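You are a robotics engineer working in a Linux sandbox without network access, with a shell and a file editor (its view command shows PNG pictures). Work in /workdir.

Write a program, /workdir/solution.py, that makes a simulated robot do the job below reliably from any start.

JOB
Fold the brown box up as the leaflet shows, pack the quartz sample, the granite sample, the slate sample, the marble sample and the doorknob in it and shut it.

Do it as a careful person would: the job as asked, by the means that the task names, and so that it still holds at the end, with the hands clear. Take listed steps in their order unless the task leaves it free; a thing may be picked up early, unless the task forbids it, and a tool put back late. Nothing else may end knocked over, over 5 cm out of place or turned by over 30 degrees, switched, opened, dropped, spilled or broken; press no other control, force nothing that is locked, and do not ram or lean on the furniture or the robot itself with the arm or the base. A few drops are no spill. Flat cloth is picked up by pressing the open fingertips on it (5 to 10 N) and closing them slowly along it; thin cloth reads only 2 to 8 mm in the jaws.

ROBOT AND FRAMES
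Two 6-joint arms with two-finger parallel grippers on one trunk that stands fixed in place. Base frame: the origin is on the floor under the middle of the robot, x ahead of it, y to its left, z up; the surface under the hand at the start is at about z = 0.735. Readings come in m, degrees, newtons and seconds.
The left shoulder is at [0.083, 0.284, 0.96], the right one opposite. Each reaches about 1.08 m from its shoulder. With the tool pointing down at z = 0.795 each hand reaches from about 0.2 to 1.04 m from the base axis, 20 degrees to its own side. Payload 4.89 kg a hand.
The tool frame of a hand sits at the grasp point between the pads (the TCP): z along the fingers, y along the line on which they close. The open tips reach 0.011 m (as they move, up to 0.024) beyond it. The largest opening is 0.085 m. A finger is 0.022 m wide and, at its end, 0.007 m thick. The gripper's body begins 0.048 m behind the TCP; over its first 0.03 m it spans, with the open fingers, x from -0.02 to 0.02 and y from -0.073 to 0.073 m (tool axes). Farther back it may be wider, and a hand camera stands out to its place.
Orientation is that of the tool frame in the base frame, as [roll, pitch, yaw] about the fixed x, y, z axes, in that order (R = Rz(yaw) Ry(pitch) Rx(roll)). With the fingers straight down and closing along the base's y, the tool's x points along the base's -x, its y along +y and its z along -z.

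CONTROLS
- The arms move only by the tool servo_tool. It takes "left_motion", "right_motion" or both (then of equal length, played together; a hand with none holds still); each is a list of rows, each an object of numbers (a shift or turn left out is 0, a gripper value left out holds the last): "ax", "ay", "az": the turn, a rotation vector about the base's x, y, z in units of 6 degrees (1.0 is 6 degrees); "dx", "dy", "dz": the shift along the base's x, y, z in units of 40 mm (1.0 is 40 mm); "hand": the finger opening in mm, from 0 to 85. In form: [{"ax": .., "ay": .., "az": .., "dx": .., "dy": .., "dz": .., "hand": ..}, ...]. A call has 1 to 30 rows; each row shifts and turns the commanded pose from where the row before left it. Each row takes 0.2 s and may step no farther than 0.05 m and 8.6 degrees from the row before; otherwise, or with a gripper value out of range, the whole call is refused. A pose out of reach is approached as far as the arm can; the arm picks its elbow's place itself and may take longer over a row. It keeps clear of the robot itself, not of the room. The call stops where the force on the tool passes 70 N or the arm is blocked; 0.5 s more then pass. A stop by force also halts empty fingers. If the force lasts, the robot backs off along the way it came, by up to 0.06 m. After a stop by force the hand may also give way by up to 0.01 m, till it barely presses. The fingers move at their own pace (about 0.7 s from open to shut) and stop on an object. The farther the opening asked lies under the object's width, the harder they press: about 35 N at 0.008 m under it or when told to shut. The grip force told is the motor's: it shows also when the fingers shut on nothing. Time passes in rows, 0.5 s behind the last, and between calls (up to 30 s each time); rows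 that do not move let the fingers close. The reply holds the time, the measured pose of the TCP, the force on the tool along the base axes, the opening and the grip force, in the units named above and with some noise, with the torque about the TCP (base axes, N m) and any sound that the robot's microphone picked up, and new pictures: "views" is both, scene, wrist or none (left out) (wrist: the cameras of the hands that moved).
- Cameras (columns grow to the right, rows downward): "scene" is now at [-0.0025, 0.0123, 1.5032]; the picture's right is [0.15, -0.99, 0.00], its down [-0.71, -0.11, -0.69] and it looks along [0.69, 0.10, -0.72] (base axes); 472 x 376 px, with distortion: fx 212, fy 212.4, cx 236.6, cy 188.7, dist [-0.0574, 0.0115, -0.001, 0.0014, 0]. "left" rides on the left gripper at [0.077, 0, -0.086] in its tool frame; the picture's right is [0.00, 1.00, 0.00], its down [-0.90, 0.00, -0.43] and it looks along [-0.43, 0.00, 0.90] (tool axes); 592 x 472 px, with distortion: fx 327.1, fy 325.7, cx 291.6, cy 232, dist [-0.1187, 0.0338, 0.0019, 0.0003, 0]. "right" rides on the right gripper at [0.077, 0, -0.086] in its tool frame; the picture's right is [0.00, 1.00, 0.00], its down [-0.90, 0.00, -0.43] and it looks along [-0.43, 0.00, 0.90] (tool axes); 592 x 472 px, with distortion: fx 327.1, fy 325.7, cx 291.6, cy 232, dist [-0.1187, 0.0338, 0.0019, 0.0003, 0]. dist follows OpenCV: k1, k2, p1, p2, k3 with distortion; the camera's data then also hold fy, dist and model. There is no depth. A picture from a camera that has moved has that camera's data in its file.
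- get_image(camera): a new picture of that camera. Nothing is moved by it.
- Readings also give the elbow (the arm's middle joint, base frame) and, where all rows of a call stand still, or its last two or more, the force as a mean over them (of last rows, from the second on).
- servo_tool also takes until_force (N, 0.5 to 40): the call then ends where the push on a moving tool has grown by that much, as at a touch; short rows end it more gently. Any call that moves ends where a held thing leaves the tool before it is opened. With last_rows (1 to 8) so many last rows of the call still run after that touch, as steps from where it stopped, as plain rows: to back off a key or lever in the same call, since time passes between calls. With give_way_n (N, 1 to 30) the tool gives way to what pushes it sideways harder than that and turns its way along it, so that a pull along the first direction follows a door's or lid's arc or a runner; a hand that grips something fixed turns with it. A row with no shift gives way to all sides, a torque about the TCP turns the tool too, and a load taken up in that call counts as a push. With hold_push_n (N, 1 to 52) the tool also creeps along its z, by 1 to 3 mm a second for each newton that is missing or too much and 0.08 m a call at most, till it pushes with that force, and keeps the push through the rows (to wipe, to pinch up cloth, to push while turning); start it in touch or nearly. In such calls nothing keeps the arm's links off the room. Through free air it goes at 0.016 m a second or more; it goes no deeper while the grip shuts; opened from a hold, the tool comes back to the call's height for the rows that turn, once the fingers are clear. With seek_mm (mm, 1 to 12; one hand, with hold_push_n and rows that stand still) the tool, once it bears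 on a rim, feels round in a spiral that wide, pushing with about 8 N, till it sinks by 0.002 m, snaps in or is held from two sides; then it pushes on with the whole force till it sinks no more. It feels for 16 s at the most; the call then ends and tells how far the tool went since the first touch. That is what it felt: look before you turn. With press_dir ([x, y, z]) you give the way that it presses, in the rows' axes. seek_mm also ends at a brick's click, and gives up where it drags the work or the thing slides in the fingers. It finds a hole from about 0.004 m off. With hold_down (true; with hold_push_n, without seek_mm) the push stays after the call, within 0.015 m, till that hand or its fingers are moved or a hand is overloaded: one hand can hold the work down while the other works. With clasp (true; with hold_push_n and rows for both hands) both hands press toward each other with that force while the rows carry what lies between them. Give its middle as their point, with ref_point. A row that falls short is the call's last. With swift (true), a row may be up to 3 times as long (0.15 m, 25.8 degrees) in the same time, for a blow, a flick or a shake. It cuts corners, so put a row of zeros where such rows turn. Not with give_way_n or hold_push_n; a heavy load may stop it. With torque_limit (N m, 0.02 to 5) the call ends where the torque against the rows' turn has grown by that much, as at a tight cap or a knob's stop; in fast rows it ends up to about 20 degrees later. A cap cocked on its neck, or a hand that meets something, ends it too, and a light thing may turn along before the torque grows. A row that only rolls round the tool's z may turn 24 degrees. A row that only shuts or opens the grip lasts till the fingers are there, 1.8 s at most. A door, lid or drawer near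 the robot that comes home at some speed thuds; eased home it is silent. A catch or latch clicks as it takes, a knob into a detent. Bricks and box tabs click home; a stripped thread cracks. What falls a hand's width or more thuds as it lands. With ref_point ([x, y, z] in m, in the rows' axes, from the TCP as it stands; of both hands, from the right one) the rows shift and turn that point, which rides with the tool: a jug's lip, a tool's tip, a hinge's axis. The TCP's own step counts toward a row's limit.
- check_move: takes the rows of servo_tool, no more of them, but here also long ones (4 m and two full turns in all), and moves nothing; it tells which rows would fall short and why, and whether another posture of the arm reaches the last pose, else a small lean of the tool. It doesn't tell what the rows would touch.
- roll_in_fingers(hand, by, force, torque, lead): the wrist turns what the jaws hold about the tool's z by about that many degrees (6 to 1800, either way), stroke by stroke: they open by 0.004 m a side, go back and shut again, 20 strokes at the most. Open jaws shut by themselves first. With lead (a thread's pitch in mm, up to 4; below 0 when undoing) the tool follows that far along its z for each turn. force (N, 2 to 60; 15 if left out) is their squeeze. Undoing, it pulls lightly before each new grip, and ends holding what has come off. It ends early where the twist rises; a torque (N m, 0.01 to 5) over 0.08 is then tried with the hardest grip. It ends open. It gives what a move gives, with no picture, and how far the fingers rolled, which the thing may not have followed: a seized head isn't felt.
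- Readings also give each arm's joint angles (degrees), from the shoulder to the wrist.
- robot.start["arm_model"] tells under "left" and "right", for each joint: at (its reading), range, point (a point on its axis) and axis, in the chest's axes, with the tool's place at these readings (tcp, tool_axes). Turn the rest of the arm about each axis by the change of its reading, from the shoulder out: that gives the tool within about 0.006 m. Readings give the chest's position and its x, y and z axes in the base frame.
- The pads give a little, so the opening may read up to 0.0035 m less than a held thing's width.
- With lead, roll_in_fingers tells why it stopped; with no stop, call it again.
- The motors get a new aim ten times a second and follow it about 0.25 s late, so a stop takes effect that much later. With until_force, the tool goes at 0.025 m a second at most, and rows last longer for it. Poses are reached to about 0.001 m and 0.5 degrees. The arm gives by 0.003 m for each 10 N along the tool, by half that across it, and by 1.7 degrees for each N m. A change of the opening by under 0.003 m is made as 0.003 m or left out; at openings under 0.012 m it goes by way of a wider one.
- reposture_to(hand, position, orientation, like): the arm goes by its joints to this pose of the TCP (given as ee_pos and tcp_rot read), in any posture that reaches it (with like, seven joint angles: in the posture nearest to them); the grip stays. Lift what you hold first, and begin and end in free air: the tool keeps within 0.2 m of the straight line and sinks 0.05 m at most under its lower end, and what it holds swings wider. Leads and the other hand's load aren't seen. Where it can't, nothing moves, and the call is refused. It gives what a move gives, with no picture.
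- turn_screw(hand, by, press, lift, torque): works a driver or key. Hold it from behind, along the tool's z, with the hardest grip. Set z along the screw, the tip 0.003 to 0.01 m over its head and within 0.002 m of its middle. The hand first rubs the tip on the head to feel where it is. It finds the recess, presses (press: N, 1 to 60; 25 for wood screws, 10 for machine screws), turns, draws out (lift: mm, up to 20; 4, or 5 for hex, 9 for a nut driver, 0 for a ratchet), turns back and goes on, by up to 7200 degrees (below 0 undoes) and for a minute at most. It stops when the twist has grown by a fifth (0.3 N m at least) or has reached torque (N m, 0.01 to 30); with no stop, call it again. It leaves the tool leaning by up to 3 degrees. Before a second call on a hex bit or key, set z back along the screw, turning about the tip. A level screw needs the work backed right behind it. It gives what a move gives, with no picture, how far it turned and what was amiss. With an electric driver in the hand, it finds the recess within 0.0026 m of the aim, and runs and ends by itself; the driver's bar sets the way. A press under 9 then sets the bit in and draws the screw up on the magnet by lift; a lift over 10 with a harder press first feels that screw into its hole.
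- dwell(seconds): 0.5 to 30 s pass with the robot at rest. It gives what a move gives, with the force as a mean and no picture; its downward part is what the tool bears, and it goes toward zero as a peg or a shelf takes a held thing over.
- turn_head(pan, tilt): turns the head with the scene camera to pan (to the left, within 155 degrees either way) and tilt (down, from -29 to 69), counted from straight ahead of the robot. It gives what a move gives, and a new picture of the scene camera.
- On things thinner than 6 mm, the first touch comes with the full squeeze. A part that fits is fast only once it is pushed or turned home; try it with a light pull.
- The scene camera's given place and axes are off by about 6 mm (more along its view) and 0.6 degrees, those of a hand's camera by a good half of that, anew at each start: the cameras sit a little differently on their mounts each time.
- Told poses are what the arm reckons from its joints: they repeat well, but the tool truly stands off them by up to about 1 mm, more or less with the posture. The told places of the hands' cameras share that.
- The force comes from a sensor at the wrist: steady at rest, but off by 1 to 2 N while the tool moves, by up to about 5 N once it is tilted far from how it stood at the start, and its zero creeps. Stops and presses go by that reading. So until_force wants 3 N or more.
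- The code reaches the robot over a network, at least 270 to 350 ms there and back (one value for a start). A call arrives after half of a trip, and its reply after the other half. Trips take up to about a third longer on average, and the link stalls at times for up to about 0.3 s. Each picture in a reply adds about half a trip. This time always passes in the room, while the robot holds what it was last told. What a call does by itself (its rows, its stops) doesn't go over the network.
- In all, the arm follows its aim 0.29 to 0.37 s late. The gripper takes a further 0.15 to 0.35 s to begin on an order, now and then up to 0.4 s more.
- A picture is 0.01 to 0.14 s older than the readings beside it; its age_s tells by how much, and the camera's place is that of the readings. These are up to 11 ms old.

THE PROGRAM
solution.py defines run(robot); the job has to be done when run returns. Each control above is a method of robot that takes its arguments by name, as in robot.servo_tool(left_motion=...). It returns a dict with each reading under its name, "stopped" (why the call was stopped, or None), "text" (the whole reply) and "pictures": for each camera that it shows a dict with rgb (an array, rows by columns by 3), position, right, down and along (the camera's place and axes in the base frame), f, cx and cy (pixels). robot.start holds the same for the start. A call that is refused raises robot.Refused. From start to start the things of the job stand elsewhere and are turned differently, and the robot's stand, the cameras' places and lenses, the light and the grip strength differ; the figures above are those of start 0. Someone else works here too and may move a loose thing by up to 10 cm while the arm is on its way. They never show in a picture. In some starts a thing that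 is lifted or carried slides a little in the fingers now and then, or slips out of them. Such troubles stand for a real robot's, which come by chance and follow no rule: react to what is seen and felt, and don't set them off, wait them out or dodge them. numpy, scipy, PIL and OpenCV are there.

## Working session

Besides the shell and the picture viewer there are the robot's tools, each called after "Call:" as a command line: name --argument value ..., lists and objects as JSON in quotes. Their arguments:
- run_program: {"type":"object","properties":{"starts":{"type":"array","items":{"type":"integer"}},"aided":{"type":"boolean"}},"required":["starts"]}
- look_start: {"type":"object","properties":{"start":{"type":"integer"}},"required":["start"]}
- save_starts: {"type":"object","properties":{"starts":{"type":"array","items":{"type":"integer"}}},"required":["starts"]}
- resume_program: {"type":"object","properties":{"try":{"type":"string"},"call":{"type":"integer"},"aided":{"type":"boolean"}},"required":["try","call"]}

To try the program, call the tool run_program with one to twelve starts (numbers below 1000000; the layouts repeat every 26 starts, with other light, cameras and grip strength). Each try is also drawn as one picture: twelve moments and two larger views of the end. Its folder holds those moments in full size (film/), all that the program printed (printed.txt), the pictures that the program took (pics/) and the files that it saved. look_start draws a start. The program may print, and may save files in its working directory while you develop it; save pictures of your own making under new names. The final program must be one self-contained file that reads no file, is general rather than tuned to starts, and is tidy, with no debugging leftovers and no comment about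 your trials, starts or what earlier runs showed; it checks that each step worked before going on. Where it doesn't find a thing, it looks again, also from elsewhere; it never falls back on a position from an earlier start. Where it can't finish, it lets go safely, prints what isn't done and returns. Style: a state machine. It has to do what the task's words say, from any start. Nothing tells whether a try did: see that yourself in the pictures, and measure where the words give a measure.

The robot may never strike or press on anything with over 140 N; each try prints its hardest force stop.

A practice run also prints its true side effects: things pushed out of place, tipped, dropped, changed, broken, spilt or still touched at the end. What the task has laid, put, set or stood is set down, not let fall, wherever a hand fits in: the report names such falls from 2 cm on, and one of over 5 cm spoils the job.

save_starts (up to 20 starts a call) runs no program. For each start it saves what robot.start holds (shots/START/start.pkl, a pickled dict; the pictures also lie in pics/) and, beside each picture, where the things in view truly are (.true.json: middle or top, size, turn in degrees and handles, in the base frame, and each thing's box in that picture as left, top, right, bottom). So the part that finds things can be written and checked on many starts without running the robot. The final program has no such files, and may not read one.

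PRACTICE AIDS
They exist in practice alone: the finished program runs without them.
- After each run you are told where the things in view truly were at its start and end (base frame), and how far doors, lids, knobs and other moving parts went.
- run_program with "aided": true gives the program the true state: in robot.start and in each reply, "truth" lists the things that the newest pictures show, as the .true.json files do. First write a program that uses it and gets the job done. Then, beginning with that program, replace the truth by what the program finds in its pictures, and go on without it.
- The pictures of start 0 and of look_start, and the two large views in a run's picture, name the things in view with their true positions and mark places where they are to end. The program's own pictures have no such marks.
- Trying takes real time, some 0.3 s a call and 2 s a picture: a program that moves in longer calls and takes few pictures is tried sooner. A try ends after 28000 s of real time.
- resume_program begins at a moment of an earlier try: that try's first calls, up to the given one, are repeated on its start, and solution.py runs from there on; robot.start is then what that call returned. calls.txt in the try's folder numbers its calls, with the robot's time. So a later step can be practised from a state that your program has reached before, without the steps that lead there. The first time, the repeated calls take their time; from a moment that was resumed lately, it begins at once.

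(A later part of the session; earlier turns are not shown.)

```bash
cd /workdir && cat dev/src/d_moves.py
```

```text
# ------------------------------------------------------------------ ways to bend card

def astride(crease, lean):
    """Tool axes with the jaws across a crease and the wrist leaning outward, and the side of the outer finger."""
    side = np.sign(crease.out @ (X + Y))
    return leaning(right=-side * lean, yaw=-90 if abs(crease.out @ X) > 0.5 else 0), side


def peel(hands, crease, length, lift=38, push=13):
    """Starts a panel that lies flat on the table: a left fingertip presses on its cut edge and carries it up."""
    axes, side = astride(crease, 7)

    def pose(angle, radius, z):
        return finger_at(crease.back(angle, radius) + z * Z, axes, 40, side)

    hands.go('left', pose(0, length + 7, 70), pose(0, length + 7, 5), rest=3)
    unloaded = hands.force('left')
    z, radius = -0.7, length - 4
    hands.go('left', pose(0, length + 6, z), step=3.5, rest=3)
    z += np.clip(0.3 * ((hands.force('left') - unloaded)[2] - 1.5), -0.5, 2)
    for _ in range(3):
        hands.go('left', pose(0, radius, z), step=3.5, rest=3)
        missing = push - (hands.force('left') - unloaded) @ crease.out
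        if missing < 2:
            break
        radius -= min(4, GIVE * missing)
    hands.go('left', *[pose(angle, radius, z) for angle in np.linspace(0, lift, 7)[1:]], step=5, rest=2)
    carried = (hands.force('left') - unloaded) @ crease.out > 4
    hands.go('left', pose(0, length + 7, length * sin(lift)), step=15)
    return carried


def bend_over(hands, crease, length, start, top, seconds, lean, bite=10, opening=24, pinch=0):
    """The left hand's outer finger takes a panel by its edge and bends it over."""
    axes, side = astride(crease, lean)

    def pose(angle, clear=0):
        if angle < 90 - lean:
            point = crease.back(angle, length + clear - np.interp(angle, [20, 50], [pinch, 0])) + bite * axes[:, 2]
        else:
            point = crease.back(angle, length - bite)
        return finger_at(point, axes, opening, side)

    outside = pose(start, clear=9 + pinch)
    hands.go('left', at_height(outside, max(hands.pose('left').tip[2], 30)), rest=3)
    hands.go('left', outside, step=20)
    hands.go('left', *map(pose, np.linspace(start, top, 17)), step=10, rest=2)
    hands.wait(seconds)
    away = finger_at(crease.point + length * crease.out + (length + 25) * Z, axes, opening, side)
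    hands.go('left', *map(pose, np.linspace(top, min(top - 65, 70), 6)), away, step=20)


def bend_near_side(hands, start, top, seconds):
    """The shut right hand comes up under the side that overhangs the table and bends it over."""
    crease = crease_of('near side').moved(-40 * Y)

    def pose(angle):
        axes = leaning(back=np.interp(angle, [90, 160], [50, 20]))
        return Pose(crease.back(angle, 36) + FINGER_HALF_WIDTH * axes[:, 0], axes)

    hands.go('right', shifted(pose(start), u=-22, z=90), shifted(pose(start), u=-22))
    hands.go('right', *map(pose, np.linspace(start, top, 17)), step=12, rest=2)
    hands.wait(seconds)
    hands.go('right', *map(pose, np.linspace(top, 75, 5)[1:]), shifted(pose(75), u=-10, z=50), step=20)


def pushing(crease, angle, radius, axes, length, span):
    """The pose at which the shut fingers just touch a panel's outer face; span is its extent in z or v."""
    direction, normal = crease.direction(angle), crease.normal(angle)
    along = np.abs(np.cross(crease.out, crease.up))
    hull = SHUT_FINGERS @ axes.T
    outward, sideways = radius + hull @ direction, hull @ along
    behind = (outward > 0) & (outward < length) & (sideways > span[0]) & (sideways < span[1])
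    return Pose(crease.back(angle, radius) - (hull @ normal)[behind].max() * normal, axes)


def sweep(hands, hand, pose, start, top, leave, seconds=0, step=12):
    """Comes down outside a standing panel, pushes it round to top and leaves upward from the angle leave."""
    hands.go(hand, at_height(pose(start), 85), pose(start))
    hands.go(hand, *map(pose, np.linspace(start, top, int((top - start) / 13) + 2)[1:]), step=step, rest=3)
    hands.wait(seconds)
    back = np.linspace(top, leave, int((top - leave) / 22) + 2)[1:]
    hands.go(hand, *map(pose, back), at_height(pose(leave), 85), step=20)


def bend_ear(hands, name, start, top, seconds=0):
    """Folds an ear in from its standing side."""
    hand, axes, radius = ('right', leaning(30, 15), 38) if 'front' in name else ('left', leaning(-30), 34)
    crease = crease_of(name, {PANELS[name].parent: 90}).moved(24 * Z)
    sweep(hands, hand, lambda angle: pushing(crease, angle, radius, axes, 57, (-21, 22)), start, top, 60, seconds)


def nudge_side(hands, name, top):
    """Pushes a side that sagged outward back upright."""
    crease = crease_of(name).moved(-50 * Y)
    sweep(hands, 'right', lambda angle: pushing(crease, angle, 36, leaning(30, 15), 48, (-40, 40)),
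          65, top, 70, step=6)


def raise_front_wall(hands, top):
    """The shut right hand lifts the front wall by the part of the inner wall that overhangs the table."""
    crease, axes = crease_of('front wall').moved(-60 * X), leaning(back=50)

    def pose(angle):
        point = crease.back(angle, 85) - FINGER_HALF_THICKNESS * sin(max(angle, 0)) * crease.normal(angle)
        return Pose(point + FINGER_HALF_WIDTH * axes[:, 0], axes)

    hands.go('right', shifted(pose(-11), u=-35, z=100), shifted(pose(-11), u=-35))
    hands.go('right', *map(pose, np.linspace(-11, top, 12)), step=16, rest=2)
    out = shifted(pose(0.4 * top), u=-35)
    hands.go('right', *map(pose, np.linspace(top, 0.4 * top, 5)[1:]), out, shifted(out, z=50), step=20)


ROLL_U = -15.0
WALL_V = -78.3              # the middle of the doubled front wall


def roll_front_wall(hands):
    """One right finger stands the front wall up, the other rolls the inner wall down, then both pinch them.

    Returns the thickness of what was pinched.
    """
    def behind(wall, top, lean):
        crease = crease_of('wall top', {'front wall': wall}).moved(ROLL_U * X)
        clear = max(0, FINGER_HALF_THICKNESS * sin(wall + top + lean))
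        return finger_at(crease.back(top, 33) - clear * crease.normal(top), leaning(lean), 46, 1)

    def astride_wall(lean, z, opening):
        return finger_at(vec(ROLL_U, -83.1, z), leaning(lean), opening, -1)

    start = behind(30, 8, 28)
    hands.go('right', shifted(start, v=-25, z=80), shifted(start, v=-25), behind(36, 10, 30))
    hands.go('right', behind(55, 12, 40), behind(72, 18, 50), behind(85, 28, 55), astride_wall(55, 36, 46), step=12)
    for lean, z, opening in ((45, 30, 46), (35, 25, 46), (22, 22, 46), (10, 22, 36), (0, 5, 36), (0, 5, 24)):
        hands.go('right', astride_wall(lean, z, opening), step=5, turn=4, rest=2)
        if hands.force('right')[2] > 25:
            break
    else:
        hands.go('right', Pose(vec(ROLL_U, WALL_V + 1, 5), DOWN), step=2, rest=6)
    pinched = hands.opening('right')
    hands.go('right', hands.pose('right')._replace(opening=30), rest=5)
    hands.rise('right', 70)
    return pinched


def press_front_wall(hands, u):
    """Presses on the wall's top to send its tabs home."""
    above = Pose(vec(u, WALL_V, 62), DOWN)
    hands.go('right', at_height(above, 70), above, rest=3)
    hands.go('right', at_height(above, WALL_TOP - 4), step=3, rest=3)
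    hands.rise('right', 75)


def under_lid(wall, lid, u, radius):
    """The shut left hand behind the lid's end, for these angles of back wall and lid."""
    lean, bite = 50, 15
    axes, crease = leaning(-lean), crease_of('lid', {'back wall': wall}).moved(u * X)
    edge = crease.back(lid, radius)
    tip = edge + bite * (axes[:, 2] if wall + lid < 90 - lean else -crease.direction(lid))
    return Pose(tip + FINGER_HALF_THICKNESS * np.clip((180 - wall - lid - lean) / 15, -1, 1) * axes[:, 1], axes)


def raise_back_wall(hands, top):
    """Swings back wall and lid up by the wing that overhangs the table, and lets them sink back."""
    def pose(wall):
        return under_lid(wall, 0, -92, 141.7)

    hands.go('left', shifted(pose(-2), v=30, z=90), shifted(pose(-2), v=25))
    hands.go('left', *map(pose, np.linspace(-2, top, 13)), step=18, rest=2)
    hands.go('left', *map(pose, (80, 65, 50, 35, 25)), shifted(pose(25), v=70), step=30)


def over_corner(lid, radius=56, back=0):
    """The open left hand with one finger behind the back wall and the other on the lid."""
    opening = 70
    point = crease_of('lid', {'back wall': 90}).back(lid, radius)
    axes = leaning(-np.degrees(np.arccos((83.1 - point[1]) / opening)))
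    return finger_at(point - back * axes[:, 2], axes, opening, -1)


def swing_lid_over(hands, wall):
    """Stands the back wall up and creases the lid, so that both stay leaning over the box."""
    start = max(8, wall - 19)
    low = under_lid(start, 0, 0, 153.1)
    hands.go('left', shifted(low, v=40, z=90), shifted(low, v=30))
    hands.go('left', *[under_lid(angle, 0, 0, 153.1) for angle in np.linspace(start, 90, 9)],
             *[under_lid(90, angle, 0, 153.1) for angle in (10, 20, 30, 40, 50, 60, 68)], step=18, rest=2)
    hands.go('left', *[under_lid(90, angle, 0, 153.1) for angle in (55, 40, 25, 10)], over_corner(40, back=90),
             step=25)


def tuck_lid(hands):
    """The left hand brings the lid down while the right one pushes its flap in past the front wall."""
    def at_flap(v, z):
        return Pose(vec(0, v, z) - FINGER_HALF_THICKNESS * leaning(15)[:, 1], leaning(15))

    hands.move(left=[over_corner(40, back=90)], right=[at_flap(-150, 120)])
    hands.move(left=[over_corner(40, back=30), over_corner(40), over_corner(53), over_corner(66)],
               right=[at_flap(-135, 110), at_flap(-125, 85), at_flap(-125, 85), at_flap(-110, 80)], step=10, rest=2)
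    hands.go('right', at_flap(-88, 79), at_flap(-75, 69), at_flap(-60, 62), step=5, rest=2)
    hands.move(left=[over_corner(74)], right=[at_flap(-61, 58)], step=4, turn=2, rest=2)
    hands.move(left=[over_corner(80, 58)], right=[at_flap(-66, 57)], step=4, turn=2, rest=2)
    hands.go('right', at_flap(-95, 62), at_flap(-110, 100), step=10)
    hands.go('left', over_corner(91, 62), step=4, turn=2, rest=2)
    hands.go('left', over_corner(91, 62, back=80), step=10)


def press_lid(hands):
    above = Pose(vec(0, -55, 100), leaning(20))
    hands.go('right', above, at_height(above, 62))
    hands.go('right', at_height(above, WALL_TOP - 1), step=3, rest=2)
    hands.go('right', above, step=10)
```

```bash
cd /workdir && cat dev/src/e_job.py
```

```text
# ------------------------------------------------------------------ the job

SIDES = ('near side', 'far side')
FRONT_EARS = ('near front ear', 'far front ear')
BACK_EARS = ('near back ear', 'far back ear')
WINGS = ('near wing', 'far wing')
SET_SHARE = 0.55            # the share of a bend that the card keeps
EAR_BENT_BACK = -28         # bending a side over bends its ears back against the end walls
OVERHANG_X = 46.0           # the base's middle lies this far from the table's edge while the box is folded
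SAMPLE_PLACES = ((-31, -37), (31, -37), (-31, 15), (31, 15))
KNOB_PLACE = (0, 55)

OVER_BLANK = Pose(vec(0, 60, 240), leaning(back=1))
OVER_FRONT = Pose(vec(15, -100, 185), leaning(12))
OVER_BACK = Pose(vec(15, 125, 185), leaning(-12))
OVER_LID = Pose(vec(10, 285, 185), leaning(-15))
OVER_TRAY = Pose(vec(15, -30, 185), leaning(8))
LEFT_ASIDE = Pose(vec(0, 370, 150), DOWN)


class Job:
    """The state machine. A state does one step, checks it and returns the name of the next state."""

    STEPS = {
        'survey': 'find the box and the things to pack',
        'place_blank': 'slide the flat box to the edge of the table',
        'calibrate': 'measure the flat box closely',
        'fold_far_side': 'fold the far side up',
        'fold_near_side': 'fold the near side up',
        'fold_front_ears': 'fold the front ears in',
        'square_sides': 'square the sides',
        'raise_front': 'raise the front wall',
        'lock_front': 'roll the inner wall in and lock it',
        'shift_box': 'slide the box over to the things',
        'fold_back_ears': 'fold the back ears in',
        'raise_back': 'raise the back wall',
        'hold_lid': 'lay the lid back',
        'fold_wings': 'fold the wings in',
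        'fold_flap': 'fold the flap in',
        'free_lid': 'let go of the lid',
        'pack': 'pack the samples and the doorknob',
        'swing_lid': 'swing the lid over',
        'shut_lid': 'shut the lid',
        'slide_back': 'slide the box back from the edge',
    }
    MOST_VISITS = {'pack': 16}

    def __init__(self, robot):
        self.hands, self.eyes = Hands(robot), Eyes()
        self.visits = Counter()
        self.holder = None
        self.edge = None
        self.things, self.packed = {}, {}
        self.bent_to = {}

    def run(self, state='survey'):
        while state != 'done':
            self.visits[state] += 1
            if self.visits[state] > self.MOST_VISITS.get(state, 4):
                return self.give_up(state)
            try:
                state = getattr(self, state)()
            except (Setback, self.hands.robot.Refused) as trouble:
                print(f'Could not {self.STEPS[state]}: {trouble}')
                self.back_off()
        print('The box is folded, packed and shut.')

    def back_off(self):
        """Lifts each hand that is not holding the work down clear of it."""
        for hand in HANDS:
            if hand != self.holder:
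                try:
                    self.hands.rise(hand, 110)
                except Setback as trouble:
                    print(f'Could not lift the {hand} hand: {trouble}')

    def give_up(self, state):
        self.holder = None
        self.back_off()
        steps = list(self.STEPS)
        print('Not done: ' + '; '.join(self.STEPS[step] for step in steps[steps.index(state):]) + '.')

    # ---- looking and holding

    def view(self, hand, pose=None):
        if pose:
            self.hands.settle(hand, pose)
        return View(self.hands, hand)

    def look(self, hand, pose, *names, lid_only=False):
        """Measures the box's place and the named panels' angles, from farther off if need be."""
        for rise in (0, 70):
            if self.eyes.track(self.view(hand, shifted(pose, z=rise)), names, lid_only):
                self.hands.frame = self.eyes.frame
                return self.eyes.angles
        raise Setback('the box is not to be seen')

    def hold(self, hand, u, v, axes, height=75):
        if self.holder != hand:
            self.let_go()
            self.hands.go(hand, Pose(vec(u, v, height), axes), Pose(vec(u, v, 8), axes))
            self.hands.hold_down(hand)
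            self.holder = hand

    def let_go(self, height=75):
        if self.holder:
            hand, self.holder = self.holder, None
            self.hands.rise(hand, height)

    def next_bend(self, name, first, wanted, most):
        """How far to bend a panel: as far as first, and on later tries by what it has fallen short."""
        if name in self.bent_to:
            first = self.bent_to[name] + max(0, wanted - self.eyes.angles[name]) / SET_SHARE
        self.bent_to[name] = min(first, most)
        return self.bent_to[name]

    def fold_off_table(self, name, crease, top, seconds, lean, bite):
        """Bends a panel over with the left hand, peeling it off the table first if it still lies there."""
        length, rest = reach_of(name), self.eyes.angles[name]
        if rest < 15 and not any(peel(self.hands, crease, length, push=push) for push in (15, 19)):
            self.bent_to.pop(name)
            return
        start = max(np.degrees(np.arcsin((bite + 4) / length)), min(rest - 15, 60))
        bend_over(self.hands, crease, length, start, top, seconds, lean, bite)
        self.eyes.angles[name] = SET_SHARE * top

    # ---- getting ready

    def survey(self):
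        """Finds the flat box, the table's edge and the things."""
        hands, eyes = self.hands, self.eyes
        for x, y in ((None, None), (720, 220), (640, 120), (800, 300)):
            view = self.view('left', x and Pose(hands.frame.from_base(vec(x, y, TABLE_Z + 330)), leaning(back=8)))
            if eyes.find_blank(view):
                self.edge = eyes.table_edge(view)
                if self.edge:
                    break
        else:
            raise Setback('no flat box is to be seen on the table')
        self.find_things(THINGS)
        return 'place_blank'

    def find_things(self, names):
        """Looks over the table to the right of the box until all the named things have been seen."""
        missing = set(names)
        for du, dv in ((0, 0), (-60, 110), (0, -120), (-110, -20)):
            spot = vec(self.edge + 165 + du, self.eyes.frame.y - (190 if self.packing else 290) + dv, TABLE_Z + 235)
            axes = self.hands.frame.axes.T @ leaning(back=14)
            found = self.eyes.things(self.view('right', Pose(self.hands.frame.from_base(spot), axes, 85)))
            self.things.update(found)
            missing -= set(found)
            if not missing:
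                return
        raise Setback('not found: ' + ', '.join(sorted(missing)))

    @property
    def packing(self):
        return self.visits['free_lid'] > 0

    def things_reach_to(self):
        return max(thing.centre[1] for thing in self.things.values())

    def place_blank(self):
        """Drags the flat box square to the table's edge, so that its near panels can be reached from below."""
        hands = self.hands
        goal = Frame(self.edge + OVERHANG_X, self.things_reach_to() + 250, 0)
        hands.frame = self.eyes.frame
        left, right = Pose(vec(10, 205, 7), leaning(-8, 8)), Pose(vec(10, -105, 7), leaning(20, 18))
        hands.move(left=[at_height(left, 90), left], right=[at_height(right, 90), right])
        hands.drag(Frame(*(goal + 0.1 * np.subtract(goal, hands.frame) * (1, 1, 0))), left=left, right=right)
        hands.rise('left', 60)
        hands.settle('right', at_height(right, 60), shifted(right, v=-150, z=150))
        view = self.view('left', OVER_BLANK)
        if not self.eyes.find_blank(view):
            return 'survey'
        hands.frame = frame = self.eyes.frame
        placed = abs(frame.x - goal.x) < 7 and abs(frame.y - goal.y) < 15 and abs(frame.yaw) < 2.5
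        return 'calibrate' if placed else 'place_blank'

    def calibrate(self):
        """Views of the flat box with each hand turned two ways tell how the cameras sit and where the box is."""
        views = [self.view('left', OVER_BLANK), self.view('left', Pose(vec(0, 70, 220), leaning(yaw=-90)))]
        self.hands.go('left', Pose(vec(90, 200, 170), leaning(yaw=-90), 40))
        views += [self.view('right', Pose(vec(0, -70, 220), leaning(yaw=90))),
                  self.view('right', Pose(vec(5, -60, 205), leaning(14, 6)))]
        if not self.eyes.calibrate(views):
            return 'survey'
        self.hands.frame = self.eyes.frame
        return 'fold_far_side'

    # ---- folding, in the leaflet's order

    def fold_far_side(self):
        self.hold('right', -18, -30, leaning(40))
        top = self.next_bend('far side', 165, 91, 174)
        self.fold_off_table('far side', crease_of('far side').moved(30 * Y), top, 8, lean=10, bite=12)
        self.eyes.angles.update({'far front ear': EAR_BENT_BACK, 'far back ear': EAR_BENT_BACK})
        angles = self.look('left', Pose(vec(30, 90, 185), leaning(yaw=-90), 24), 'far side')
        return 'fold_near_side' if angles['far side'] > 85 else 'fold_far_side'

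    def fold_near_side(self):
        hands = self.hands
        if self.holder != 'left':
            self.let_go()
            hands.move(right=[Pose(vec(-140, -60, 100), leaning(back=50))], left=[Pose(vec(20, 60, 110), leaning(-35))])
            self.hold('left', 10, 40, leaning(-35))
        top = self.next_bend('near side', 167, 91, 174)
        bend_near_side(hands, min(self.eyes.angles['near side'] - 22, 60), top, 8)
        self.eyes.angles.update({'near side': 90, 'near front ear': EAR_BENT_BACK, 'near back ear': EAR_BENT_BACK})
        angles = self.look('right', OVER_FRONT, *SIDES, *FRONT_EARS)
        return 'fold_front_ears' if angles['near side'] > 85 else 'fold_near_side'

    def fold_ears(self, names, first, wanted, least):
        for name in names:
            if self.eyes.angles[name] < least:
                start = min(self.eyes.angles[name] - 17, 55 if name in self.bent_to else EAR_BENT_BACK - 17)
                top = self.next_bend(name, first, wanted, 175)
                bend_ear(self.hands, name, start, top, 3 * (top == 175))
                self.eyes.angles[name] = wanted

    def fold_front_ears(self):
        self.fold_ears(FRONT_EARS, 160, 83, 75)
        angles = self.look('right', OVER_FRONT, *SIDES, *FRONT_EARS)
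        return 'square_sides' if min(angles[name] for name in FRONT_EARS) >= 75 else 'fold_front_ears'

    def square_sides(self):
        """Folding the ears pulls the sides outward, and then the ears stand too high for the wall top."""
        for name in reversed(SIDES):
            if self.eyes.angles[name] < 88:
                nudge_side(self.hands, name, 93 + 4 * self.visits['square_sides'])
        angles = self.look('right', OVER_FRONT, *SIDES, *FRONT_EARS)
        square = min(angles[name] for name in SIDES) > 87.5 - self.visits['square_sides']
        return 'raise_front' if square else 'square_sides'

    def raise_front(self):
        raise_front_wall(self.hands, 85)
        self.eyes.angles['front wall'] = 48
        angles = self.look('right', OVER_FRONT, 'front wall')
        return 'lock_front' if angles['front wall'] > 36 else 'raise_front'

    def lock_front(self):
        hands = self.hands
        hands.heard.clear()
        if not 7.5 < roll_front_wall(hands) < 11:
            return 'lock_front'
        for u in (ROLL_U, 40, -40):
            press_front_wall(hands, u)
            if hands.heard.count('click') >= 2:
                break
        self.eyes.angles.update({'front wall': 90, 'wall top': 81, 'inner wall': 98},
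                                **dict.fromkeys(SIDES + FRONT_EARS, 90))
        angles = self.look('right', OVER_FRONT, 'front wall')
        return 'shift_box' if angles['front wall'] > 84 else 'lock_front'

    def shift_box(self):
        """Draws the box toward the things by its front wall, so that the right hand can reach the lid."""
        hands = self.hands
        goal = Frame(self.edge + OVERHANG_X, self.things_reach_to() + 155, 0)
        pinch = Pose(vec(ROLL_U, WALL_V, 15), DOWN, 30)
        hands.go('right', at_height(pinch, 80), pinch)
        hands.go('right', pinch._replace(opening=0), rest=6)
        self.let_go(100)
        hands.frame = self.eyes.frame = goal
        hands.go('right', pinch._replace(opening=0), step=12, rest=2)
        hands.go('right', pinch, rest=5)
        hands.rise('right', 90)
        self.look('left', OVER_BACK, *BACK_EARS)
        frame = hands.frame
        return 'fold_back_ears' if np.hypot(frame.x - goal.x, frame.y - goal.y) < 12 else 'shift_box'

    def fold_back_ears(self):
        self.hold('right', 0, 5, leaning(22), height=95)
        self.fold_ears(BACK_EARS, 174, 92, 84)
        angles = self.look('left', OVER_BACK, *BACK_EARS)
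        return 'raise_back' if min(angles[name] for name in BACK_EARS) >= 84 else 'fold_back_ears'

    def raise_back(self):
        raise_back_wall(self.hands, 97)
        self.hands.rise('left', 150)
        self.eyes.angles['back wall'] = 34
        angles = self.look('left', shifted(OVER_LID, v=30, z=50), 'back wall')
        return 'hold_lid' if angles['back wall'] > 22 else 'raise_back'

    def hold_lid(self):
        """The right hand presses the lid down on the table; the light tray rocks up behind it."""
        hands, axes = self.hands, leaning(35, 10)
        self.let_go(110)
        hands.move(left=[LEFT_ASIDE], right=[Pose(vec(0, 120, 190), axes)])
        hands.go('right', Pose(vec(0, 175, 140), axes))
        hands.go('right', Pose(vec(0, 190, 60), axes), Pose(vec(0, 190, 10), axes), step=15)
        hands.hold_down('right')
        self.holder = 'right'
        self.look('left', OVER_LID, lid_only=True)
        return 'fold_wings'

    def fold_wings(self):
        hands, angles = self.hands, self.eyes.angles
        if angles['near wing'] < 88:
            hands.go('left', Pose(vec(-110, 260, 110), leaning(yaw=-90), 40))
            start = max(0, min(angles['near wing'] - 15, 50))
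            bend_over(hands, crease_of('near wing'), reach_of('near wing'), start, 178,
                      2 + 3 * ('near wing' in self.bent_to), lean=22, opening=40, pinch=4)
            angles['near wing'], self.bent_to['near wing'] = 96, 178
        if angles['far wing'] < 88:
            hands.rise('left', 110)
            hands.go('left', Pose(vec(110, 260, 110), leaning(yaw=-90), 40))
            seconds = 2 + 3 * ('far wing' in self.bent_to)
            self.fold_off_table('far wing', crease_of('far wing'), self.next_bend('far wing', 178, 96, 178), seconds,
                                lean=12, bite=10)
        hands.rise('left', 110)
        self.look('left', OVER_LID, *WINGS, lid_only=True)
        return 'fold_flap' if min(angles[name] for name in WINGS) >= 88 else 'fold_wings'

    def fold_flap(self):
        """The flap is left short of square: pressing on the inner wall, it is what keeps the lid shut."""
        self.fold_off_table('flap', crease_of('flap'), self.next_bend('flap', 130, 66, 150), 0, lean=12, bite=10)
        self.hands.rise('left', 110)
        angles = self.look('left', OVER_LID, 'flap', lid_only=True)
        return 'free_lid' if angles['flap'] > 58 else 'fold_flap'

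    def free_lid(self):
        hands = self.hands
        hands.go('left', LEFT_ASIDE)
        if self.holder:
            self.holder, pose = None, hands.pose('right')
            hands.settle('right', shifted(pose, v=-10, z=50), shifted(pose, v=-60, z=130), step=20)
        self.look('right', OVER_TRAY, 'back wall')
        return 'pack'

    # ---- packing

    def pack(self):
        """Packs one thing for each visit; when none is left, counts what lies in the box."""
        left_out = [name for name in THINGS if name not in self.packed]
        if not left_out:
            self.look('right', OVER_TRAY, 'back wall')
            return 'swing_lid'
        name = left_out[0]
        taken = set(self.packed.values())
        place = KNOB_PLACE if name == 'doorknob' else next(spot for spot in SAMPLE_PLACES if spot not in taken)
        if self.pick(name) and self.put(name, place):
            self.packed[name] = place
        return 'pack'

    def grip_pose(self, name, u, v, bottom, yaw, opening):
        axes = leaning(back=18 if name == 'doorknob' else 10, yaw=yaw)
        return Pose(vec(u, v, bottom + 6) + 7 * axes[:, 2] * (1, 1, 0), axes, opening)

    def pick(self, name):
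        hands, width = self.hands, THINGS[name].width

        def grip():
            thing = self.things[name]
            u, v, z = hands.frame.from_base(thing.centre)
            yaw = 0 if name == 'doorknob' else wrapped(thing.yaw - hands.frame.yaw, 180)
            return self.grip_pose(name, u, v, z - THINGS[name].height / 2, yaw, width + 18)

        hands.rise('right', 85)
        above = grip()
        found = self.eyes.things(self.view('right', above._replace(tip=above.tip - 105 * above.axes[:, 2])))
        if name not in found:
            self.find_things([name])
            return False
        self.things[name] = found[name]
        hands.go('right', shifted(grip(), z=28))
        hands.go('right', grip(), step=10, rest=1)
        if abs(hands.grip('right', width - 10) - width) > 4:
            hands.grip('right', width + 18)
            return False
        return True

    def set_down(self, pose, lowest):
        """Lowers the held thing until it touches; returns where the hand then is."""
        self.hands.go('right', at_height(pose, lowest), step=3, touch=4)
        return self.hands.pose('right')

    def put(self, name, place):
        hands, width = self.hands, THINGS[name].width
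        start = hands.pose('right')
        u, v = place
        goal = self.grip_pose(name, u, max(v, -19), CARD, 90 if name == 'doorknob' else 0, start.opening)
        path = [at_height(start, 42), goal._replace(tip=vec((start.tip[0] + u) / 2, -135, 66))] \
            if start.tip[1] < -135 else [at_height(start, 66)]
        hands.go('right', *path, at_height(goal, 66), shifted(goal, z=13), step=20, carrying=True)
        if hands.opening('right') < width - 5:
            hands.grip('right', width + 18)
            return False
        pose = self.set_down(goal, 3)
        hands.go('right', pose._replace(opening=width + 8), rest=4)
        if v < -19:
            hands.go('right', at_height(hands.pose('right'), 17), rest=1)
            hands.grip('right', width - 10)
            pose = shifted(hands.pose('right'), z=3)
            hands.go('right', pose, shifted(pose, v=v + 19), step=6)
            pose = self.set_down(shifted(pose, v=v + 19), 12)
            hands.go('right', pose._replace(opening=width + 6), rest=4)
        hands.go('right', at_height(hands.pose('right'), 85), step=20)
        return True

    # ---- shutting

    def swing_lid(self):
        self.hands.go('right', Pose(vec(15, -170, 185), leaning(25)))
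        swing_lid_over(self.hands, self.eyes.angles['back wall'])
        self.eyes.angles.update({'back wall': 51, 'lid': 34})
        angles = self.look('right', Pose(vec(15, -170, 200), leaning(25)), 'back wall', 'lid')
        return 'shut_lid' if angles['lid'] > 20 else 'swing_lid'

    def lid_is_shut(self):
        self.eyes.angles.update({'back wall': 88, 'lid': 92, 'flap': 87})
        angles = self.look('right', OVER_TRAY, 'lid')
        return angles['back wall'] + angles['lid'] > 176

    def shut_lid(self):
        tuck_lid(self.hands)
        press_lid(self.hands)
        self.hands.go('left', Pose(vec(0, 260, 170), leaning(-15), 70))
        return 'slide_back' if self.lid_is_shut() else 'shut_lid'

    def slide_back(self):
        """Pushes the shut box by its near side until it stands wholly on the table."""
        hands = self.hands
        push = Pose(vec(-78 - FINGER_HALF_WIDTH, 0, 16), leaning(back=15), 85)
        travel = self.edge + 90 - hands.frame.x
        hands.go('right', shifted(push, u=-20, z=70), shifted(push, u=-20))
        hands.go('right', shifted(push, u=travel), step=8)
        hands.go('right', shifted(push, u=travel - 20), shifted(push, u=travel - 20, z=70))
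        hands.frame = self.eyes.frame = hands.frame._replace(x=hands.frame.x + travel)
        if not self.lid_is_shut():
            return 'shut_lid'
        return 'done' if hands.frame.x > self.edge + 77 else 'slide_back'


def run(robot):
    Job(robot).run()
```

```bash
cd /workdir && cat dev/shim.py dev/build.py dev/tr.sh dev/fake.py dev/logs.py dev/vtest.py dev/replay.py; cat dev/edges.json; ls runs | tail -30
```

```text
# ================= DEV SHIM (never in the final program) =================
import pickle, io, copy, time
from PIL import Image
TRUE_NAME = {'near side': 'left side', 'far side': 'right side', 'near front ear': 'left front ear', 'far front ear': 'right front ear',
             'near back ear': 'left back ear', 'far back ear': 'right back ear', 'near wing': 'left lid wing', 'far wing': 'right lid wing',
             'flap': 'lid flap', **{k: k for k in ('front wall', 'wall top', 'inner wall', 'back wall', 'lid')}}
SHORT = dict(zip(TRUE_NAME, 'ns fs nfe ffe nbe fbe nw fw fl F T I B lid'.split()))
PIVOT = {'back wall': (0, 81.6), 'front wall': (0, -81.6), 'near side': (-76.5, 0), 'far side': (76.5, 0), 'lid': (0, 129.7), 'flap': (0, 282.8),
         'near wing': (-72, 206.4), 'far wing': (72, 206.4)}
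class D: truth = {}; new = {}; ang = {}; state = ''; n = 0; job = None; trace = None; log = None; last = None
def note(reply):
    if 'truth' in reply:
        D.new = {t['name']: t for t in reply['truth']}; D.truth.update(D.new)
        for k, v in TRUE_NAME.items():
            if 'brown box ' + v in D.new: D.ang[k] = D.new['brown box ' + v]['now']
def true_frame(lid_only=False):
    A, B = [], []
    for k, p in PIVOT.items():
        t = D.new.get('brown box ' + TRUE_NAME[k])
        on_lid = k in ('lid', 'flap', 'near wing', 'far wing')
        if t is None or (lid_only and not on_lid and k != 'back wall'): continue
        if not lid_only and on_lid and (abs(D.ang.get('back wall', 0)) > 2 or abs(D.ang.get('lid', 0)) > 2): continue
        A.append(p); B.append(np.array(t['pivot'][:2]) * 1000)
    if not lid_only and 'brown box' in D.new: A.append((0, 0)); B.append(np.array(D.new['brown box']['centre'][:2]) * 1000)
    if len(A) < 2: return None
    A, B = np.array(A, float), np.array(B); a, b = A - A.mean(0), B - B.mean(0)
    yaw = np.degrees(np.arctan2((a[:, 0] * b[:, 1] - a[:, 1] * b[:, 0]).sum(), (a * b).sum()))
    c = B.mean(0) - turned(Z, yaw)[:2, :2] @ A.mean(0)
    return Frame(c[0], c[1], yaw)
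def angs(names=None): return ' '.join(f"{SHORT[k]}={D.new['brown box ' + v]['now']:.0f}" for k, v in TRUE_NAME.items() if 'brown box ' + v in D.new and (k in names if names else abs(D.new['brown box ' + v]['now']) > 3))
def tr(*a):
    if D.trace is None: D.trace = open('trace.txt', 'w')
    print(*a, file=D.trace, flush=True)
def rec(kind, views, **k):
    if FAKE: return
    if D.log is None: D.log = open('log.pkl', 'wb')
    pickle.dump(dict(kind=kind, state=D.state, n=D.n, views=[v.raw for v in views], truth=D.new, all_truth=dict(D.truth), ang=dict(D.ang), **k), D.log); D.log.flush()
_call = Hands.call
def call(self, control, **a):
    r = _call(self, control, **a); D.n += 1; note(r); D.last = r
    extra = [l.replace('the held thing left the tool; the commanded pose is now the measured one','LEFT')[:200] for l in r['text'].split('\n') if l and not l.startswith(('clock', 'left_', 'right_', 'chest', 'head', 'truth', 'pictures', 'left joints', 'right joints'))]
    hs = [h for h in HANDS if h + '_motion' in a]; f = true_frame()
    with np.printoptions(suppress=True, precision=1):
        tr(f"#{D.n} t{r['clock']:.0f} {D.state} {control[:5]}", *[f"{h[0].upper()}{self.frame.from_base(self.tcp(h)[0] + finger_reach(self.opening(h)) * self.tcp(h)[1][:, 2])} f{self.force(h)} w{self.opening(h):.1f}" for h in hs],
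           '|', angs(), '' if f is None else f"b{self.frame.from_base(vec(f.x, f.y, TABLE_Z))[:2]} {f.yaw - self.frame.yaw:.1f}", *extra)
    return r
Hands.call = call
def picture(self, hand):
    r = self.robot.get_image(camera=hand); D.n += 1; note(r); D.pic = r['pictures'][hand]
    tr(f'#{D.n} picture {hand} |', angs())
    return D.pic
Hands.picture = picture
_view = View.__init__
def view_init(self, hands, hand):
    _view(self, hands, hand); r = hands.reply
    if FAKE: return
    p = dict(D.pic); b = io.BytesIO(); Image.fromarray(p['rgb']).save(b, 'PNG', compress_level=1); p['rgb'] = b.getvalue()
    self.raw = dict(hand=hand, picture=p, reply={k: v for k, v in r.items() if k not in ('pictures', 'truth', 'text', 'arm_model')}, truth=D.new)
View.__init__ = view_init
RealEyes = Eyes
class TruthEyes(RealEyes):
    def find_blank(self, view):
        f = true_frame()
        if f: self.frame = f
        return bool(f)
    def table_edge(self, view):
        b = D.truth.get('blue swatch board')
        key = tuple(round(v, 3) for v in START_BOX[:2])
        return min(EDGES, key=lambda e: np.hypot(e[0] - key[0], e[1] - key[1]))[2]
    def calibrate(self, views):
        self.frame = true_frame(); return True
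    def track(self, view, names, lid_only=False):
        f = true_frame(lid_only)
        if f: self.frame = f
        self.angles.update({k: D.new['brown box ' + TRUE_NAME[k]]['now'] for k in names if 'brown box ' + TRUE_NAME[k] in D.new})
        tr('   MISSING', [k for k in names if 'brown box ' + TRUE_NAME[k] not in D.new])
        return True
    def things(self, view):
        return {k: Thing(np.array(D.new[k]['centre']) * 1000, D.new[k]['yaw'] + 90 * (D.new[k]['size'][0] < D.new[k]['size'][1])) for k in THINGS if k in D.new}
Base = TruthEyes if USE_TRUTH else RealEyes
class Eyes(Base):
    def _do(self, kind, views, *a):
        pre = dict(frame=self.frame and tuple(self.frame), angles=dict(self.angles), extra=copy.deepcopy(getattr(self, 'mounts', None))); t0 = time.process_time()
        out = getattr(Base, kind)(self, *a)
        rec(kind, views, pre=pre, args=a[1:], frame=self.frame and tuple(self.frame), angles=dict(self.angles), true_frame=(lambda f: f and tuple(f))(true_frame(kind == 'track' and len(a) > 2 and a[2])),
            out={k: (v.centre, v.yaw) for k, v in out.items()} if kind == 'things' else out)
        with np.printoptions(suppress=True, precision=1):
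            tr('   EYES', kind, {k: (v.centre, round(v.yaw)) for k, v in out.items()} if kind == 'things' else out, self.frame and np.array(self.frame),
               {SHORT[k]: round(self.angles[k]) for k in a[1]} if kind == 'track' else '', f'cpu {time.process_time() - t0:.1f}')
        return out
    def find_blank(self, v): return self._do('find_blank', [v], v)
    def table_edge(self, v): return self._do('table_edge', [v], v)
    def calibrate(self, vs): return self._do('calibrate', vs, vs)
    def track(self, v, names, lid_only=False): return self._do('track', [v], v, names, lid_only)
    def things(self, v, *a): return self._do('things', [v], v, *a)
class Stop(BaseException): pass
def wrap(name):
    f = getattr(Job, name)
    def g(self):
        D.state = name; n0 = D.n
        if name == STOP_AT: raise Stop
        if not FAKE:
            tr(f'== {name} n={D.n} SNAP', repr(dict(state=name, holder=self.holder, edge=self.edge, frame=tuple(map(float, self.hands.frame)), angles={k: round(float(v), 1) for k, v in self.eyes.angles.items()}, packed=self.packed,
               things={k: (list(map(float, v.centre)), float(v.yaw)) for k, v in self.things.items()}, bent_to={k: float(v) for k, v in self.bent_to.items()}, visits=dict(self.visits), told={k: float(v) for k, v in self.hands.told_opening.items()},
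               mounts={k: list(map(float, v)) for k, v in getattr(self.eyes, 'mounts', {}).items()})))
        nxt = f(self)
        if nxt == name and name != 'pack' or VERBOSE: print(f"#{D.n} {name}->{nxt} t{self.hands.reply['clock']:.0f}", angs())
        return nxt
    setattr(Job, name, g)
for _n in Job.STEPS: wrap(_n)
def run(robot):
    global START_BOX
    note(robot.start); START_BOX = D.truth['brown box']['centre'] if 'brown box' in D.truth else None
    job = D.job = Job(robot); state = 'survey'
    if SNAP:
        state = SNAP['state']; D.n = SNAP.get('n', 0); job.holder = SNAP['holder']; job.edge = SNAP['edge']; job.hands.frame = job.eyes.frame = Frame(*SNAP['frame']); job.eyes.angles.update(SNAP['angles'])
        job.packed = SNAP['packed']; job.things = {k: Thing(np.array(v[0]), v[1]) for k, v in SNAP['things'].items()}; job.bent_to = SNAP['bent_to']; job.visits.update(SNAP['visits']); job.visits[state] -= 1
        job.hands.told_opening.update(SNAP['told'])
        if SNAP.get('mounts'): job.eyes.mounts = {k: np.array(v) for k, v in SNAP['mounts'].items()}
    job.STEPS = {k: k for k in Job.STEPS}
    try: job.run(state)
    except Stop: pass
    print('END', f"t{job.hands.reply['clock']:.0f}", f'n{D.n}', angs(), {k: v for k, v in job.visits.items() if v > (6 if k == 'pack' else 1)})
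"""build.py [final] [truth=0/1] [stop=state] [verbose=1] [snap=RUN:n] [out=path]"""
import sys,glob,json,re,ast
o=dict(a.split('=',1) if '=' in a else (a,'1') for a in sys.argv[1:])
src=''.join(open(f).read() for f in sorted(glob.glob('/workdir/dev/src/*.py')))
if 'final' not in o:
    snap=None
    if 'snap' in o:
        r,n=o['snap'].split(':')
        for l in open(glob.glob(f'/workdir/runs/{r}*/trace.txt')[0]):
            if l.startswith('==') and f' n={n} ' in l: snap=eval(l.split('SNAP',1)[1]); snap['n']=int(n)
        assert snap
    E=json.load(open('/workdir/dev/edges.json'))
    src+=f"\n\nFAKE={int(o.get('fake',0))}; USE_TRUTH={int(o.get('truth',0))}; STOP_AT={o.get('stop')!r}; VERBOSE={int(o.get('verbose',0))}; SNAP={snap!r}; EDGES={E!r}\n"+open('/workdir/dev/shim.py').read()
    if 'extra' in o: src+='\n'+open(o['extra']).read()
open(o.get('out','/workdir/solution.py'),'w').write(src)
#!/bin/bash
# tr.sh RUN from to  : trace lines of calls from..to
grep -v "SNAP" /workdir/runs/$1*/trace.txt | awk -v a=$2 -v b=$3 '/^#/{n=substr($1,2)+0} n>=a&&n<=b' | sed 's/ servo / /; s/array//g; s/  */ /g; s/\[ /[/g' | cut -c1-${4:-170}
"""kinematic stand-in: runs the dev build with nominal outcomes, checks reach of every row"""
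import sys,json,pickle,subprocess,numpy as np
sys.path.insert(0,'/workdir/dev'); import kin,vis
from scipy.spatial.transform import Rotation as Rot
subprocess.run('python3 /workdir/dev/build.py fake=1 truth=1 out=/workdir/dev/fake_sol.py',shell=True)
import fake_sol as S
class Refused(Exception): pass
class Fake:
    Refused=Refused
    def __init__(s,k):
        s.st=pickle.load(open(f'/workdir/shots/{k}/start.pkl','rb')); s.T=vis.truth(k); s.t=0; s.bad={}; s.calls=0; s.pics=0; s.margin={}
        s.p={h:np.array(s.st[h+'_ee_pos']) for h in S.HANDS}; s.R={h:Rot.from_euler('xyz',s.st[h+'_tcp_rot'],degrees=True).as_matrix() for h in S.HANDS}
        s.w={h:85. for h in S.HANDS}; s.q={h:np.array(s.st[h+'_joint angles'])[kin.IDX] for h in S.HANDS}; s.f={h:np.zeros(3) for h in S.HANDS}
        s.start=s.rep(); s.start['truth']=list(s.T.values())
    def rep(s):
        r=dict(stopped=None,text='heard: click, click',clock=s.t,pictures={'left':None,'right':None})
        for h in S.HANDS:
            w=s.w[h]
            if S.D.state=='lock_front' and w==0: w=9.2
            if S.D.state=='pack' and w in (26,22): w+=10
            r.update({h+'_ee_pos':s.p[h].tolist(),h+'_tcp_rot':Rot.from_matrix(s.R[h]).as_euler('xyz',degrees=True).tolist(),h+'_opening':w/1000,h+'_ft_force':s.f[h].tolist()})
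        return r
    def servo_tool(s,**k):
        s.calls+=1
        for h in S.HANDS:
            rows=k.get(h+'_motion')
            if not rows: continue
            assert len(rows)<=30
            s.f[h]=np.array([0,0,35.]) if k.get('hold_down') else np.zeros(3)
            for i,r in enumerate(rows):
                d=np.array([r.get(a,0) for a in ('dx','dy','dz')])*.04; a=np.array([r.get(a,0) for a in ('ax','ay','az')])*6
                assert np.linalg.norm(d)<=.05 and np.linalg.norm(a)<=8.6
                s.p[h]=s.p[h]+d; s.R[h]=Rot.from_rotvec(a,degrees=True).as_matrix()@s.R[h]; s.w[h]=r.get('hand',s.w[h])
                if (i%3==2 or i==len(rows)-1) and (d.any() or a.any()) or i==len(rows)-1:
                    q,e=kin.ik(h,s.p[h],s.R[h],s.q[h]); s.q[h]=q; key=(S.D.state,h[0])
                    if e>1: s.bad[key]=max(s.bad.get(key,0),round(e))
                    elif q[2]<14: s.margin[key]=min(s.margin.get(key,99),round(q[2]))
                    if q[2]<10: s.q[h]=np.r_[q[:2],15,q[3:]]
        s.t+=len(k.get('left_motion') or k['right_motion'])*.2+.85
        return s.rep()
    def dwell(s,seconds): s.t+=seconds+.35; return s.rep()
    def get_image(s,camera): s.t+=.5; s.pics+=1; return s.rep()
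NOM={'fold_far_side':{'far side':91},'fold_near_side':{'near side':91,'near front ear':-30,'far front ear':-30},'fold_front_ears':{'near front ear':81,'far front ear':81,'near side':82,'far side':84},
 'square_sides':{'near side':90,'far side':90},'shift_box':{'near back ear':-28,'far back ear':-28},'fold_flap':{'flap':68},'free_lid':{'back wall':31}}
def one(k):
    r=Fake(k); E=S.TruthEyes; S.D.truth={}; 
    c,yaw=vis.boxpose({n:t for n,t in r.T.items() if 'centre' in t})
    def fb(self,v):
        self.frame=S.Frame(c[0]*1000,c[1]*1000,np.degrees(yaw)) if S.D.state=='survey' else S.D.job.hands.frame; return True
    def track(self,v,names,lid_only=False): self.angles.update(NOM.get(S.D.state,{})); return True
    E.find_blank=fb; E.track=track; E.calibrate=lambda s,v:True
    E.things=lambda s,v:{n:S.Thing(np.array(r.T[n]['centre'])*1000,r.T[n]['yaw']+90*(r.T[n]['size'][0]<r.T[n]['size'][1])) for n in S.THINGS}
    op=S.peel; S.peel=lambda *a,**k:op(*a,**k) or True
    S.run(r); S.peel=op
    print(k,'edge',S.D.job.edge,'y',round(S.D.job.things_reach_to()),'calls',r.calls,'pics',r.pics,'BAD',r.bad,'tight',r.margin,flush=True)
if __name__=='__main__':
    import os; os.chdir('/tmp')
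    for k in sys.argv[1:]: one(int(k))
import pickle,io,glob,numpy as np,cv2
from PIL import Image
def records(run):
    f=open(glob.glob(f'/workdir/runs/{run}/log.pkl')[0],'rb'); out=[]
    while True:
        try: r=pickle.load(f)
        except Exception: break
        for v in r['views']:
            v['picture']=dict(v['picture'],rgb=np.array(Image.open(io.BytesIO(v['picture']['rgb']))))
        r['run']=run; out.append(r)
    return out
def montage(ims,cols,path='/workdir/dev/t.png',scale=1):
    ims=[cv2.resize(i,None,fx=scale,fy=scale,interpolation=cv2.INTER_AREA if scale<1 else cv2.INTER_CUBIC) if scale!=1 else i for i in ims]
    ims+=[np.zeros_like(ims[0])]*(-len(ims)%cols)
    Image.fromarray(np.vstack([np.hstack(ims[i:i+cols]) for i in range(0,len(ims),cols)])).save(path)
def label(im,t):
    im=im.copy(); cv2.putText(im,t,(5,20),0,.6,(255,255,0),2); return im
"""offline vision checks"""
import sys,time,json,glob; sys.path.insert(0,'/workdir/dev')
import numpy as np,cv2,types,vis
from logs import *
S=types.ModuleType('S'); exec(compile(''.join(open(f).read() for f in sorted(glob.glob('/workdir/dev/src/*.py'))),'src','exec'),S.__dict__)
np.set_printoptions(precision=1,suppress=True,linewidth=200)
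def mkview(v,eyes):
    w=S.View(v['hand'],v['picture'],1000*v['reply'][v['hand']+'_opening'],eyes.mounts[v['hand']]); w.rgb=v['picture']['rgb']; return w
def shot(s,hand='left'):
    cam=vis.load(f'/workdir/shots/{s}/pics/000_{hand}.png'); return dict(hand=hand,picture=cam,reply={hand+'_opening':.085})
def draw(view,shape,k=2,im=None):
    if im is None:
        im=cv2.resize(view.rgb,None,fx=k,fy=k,interpolation=cv2.INTER_CUBIC); im=(255*(im/255.)**.75).astype(np.uint8)
    for cue,edges in shape:
        for p,s in zip(cue.lines(edges)[0],cue.support(edges)):
            c=(0,90,255) if s==0 else ((255,255,0) if s>0 else (255,0,255)) if cue is view.dashes else (0,255,0) if s>0 else (255,0,0)
            if np.abs(p).max()<2000: cv2.circle(im,(int(((p[0]+.5)*k-.5)*16),int(((p[1]+.5)*k-.5)*16)),14,c,-1,cv2.LINE_AA,4)
    return im
def drawbox(view,eyes,panels=None,k=2):
    return draw(view,S.laid(eyes.shape(view,panels or S.PANELS,eyes.frame,eyes.angles),eyes.frame),k=k)
import sys; sys.path.insert(0,'/workdir/dev')
from vtest import *
SH=dict(zip(['near side','far side','near front ear','far front ear','near back ear','far back ear','near wing','far wing','flap','front wall','wall top','inner wall','back wall','lid'],'ns fs nfe ffe nbe fbe nw fw fl F T I B lid'.split()))
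TN={'near side': 'left side', 'far side': 'right side', 'near front ear': 'left front ear', 'far front ear': 'right front ear','near back ear': 'left back ear', 'far back ear': 'right back ear', 'near wing': 'left lid wing', 'far wing': 'right lid wing','flap': 'lid flap'}
LID=('lid','near wing','far wing','flap')
def replay(run,show=(),jitter=0,quiet=False):
    e=S.Eyes(); ims=[]; g=np.random.default_rng(1); out=[]
    for r in records(run):
        k=r['kind']
        if k not in('calibrate','track'): continue
        e.frame=S.Frame(*(np.array(r['pre']['frame'])+jitter*g.normal(size=3)*[1,1,.3])); e.angles=dict(r['pre']['angles']); t=time.time()
        vs=[mkview(v,e) for v in r['views']]; names=(); panels=S.PANELS
        if k=='calibrate': ok=e.calibrate(vs)
        else:
            names=r['args'][0]
            if r['state']=='raise_front' and len(names)==1: names=('near side','far side','near front ear','far front ear','front wall'); e.angles.update({'wall top':3,'inner wall':1})
            if r['args'][1] is True: panels=LID; e.angles['back wall']=0
            elif r['args'][1]: panels=r['args'][1]
            ok=e.track(vs[0],names,panels)
        tf=r['true_frame']; d=np.array(e.frame)-tf if tf else None
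        tru=lambda n:(f"{r['truth']['brown box '+TN.get(n,n)]['now']:.0f}" if 'brown box '+TN.get(n,n) in r['truth'] else f"~{r['ang'].get(n,0):.0f}")
        if not quiet: print(f"{r['n']:3d} {r['state'][:15]:15s} {'ok' if ok else 'NO'} {e.fit:.2f}",d,*[f"{SH[n]} {e.angles[n]:.0f}/{tru(n)}" for n in names],f'{time.time()-t:.1f}s',*(e.mounts.values() if k=='calibrate' else ()))
        if r['n'] in show: ims+=[label(drawbox(v,e,panels),f"{r['n']} {r['state']}")[:640] for v in vs]
    return ims
if __name__=='__main__':
    for run in sys.argv[1:]: print('--',run); replay(run,jitter=2)
[[0.674, 0.248, 550.0], [0.756, 0.144, 600.0], [0.729, 0.227, 600.0], [0.744, 0.085, 600.0], [0.68, 0.141, 550.0], [0.794, 0.19, 600.0], [0.751, 0.173, 550.0], [0.711, 0.074, 600.0], [0.785, 0.161, 600.0], [0.772, 0.068, 600.0], [0.869, 0.236, 650.0], [0.783, 0.152, 650.0], [0.737, 0.175, 550.0], [0.831, 0.189, 650.0], [0.827, 0.178, 700.0], [0.793, 0.068, 650.0], [0.775, 0.124, 650.0], [0.777, 0.189, 600.0], [0.815, 0.201, 650.0], [0.776, 0.3, 650.0], [0.786, 0.23, 650.0], [0.855, 0.173, 700.0], [0.815, 0.239, 600.0], [0.797, 0.237, 650.0], [0.698, 0.205, 550.0], [0.818, 0.257, 650.0]]007_start0
008_start0
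009_start0
010_start0
011_start0
012_start0
013_start0
014_start0
015_start0
016_start0
017_start0
018_start0
019_start0
020_start0
021_start0
022_start0
023_start0
024_start0
025_start0
026_start0
028_start18
028_start24
028_start5
029_start18
029_start21
029_start3
030_start12
030_start18
030_start21
030_start3
```

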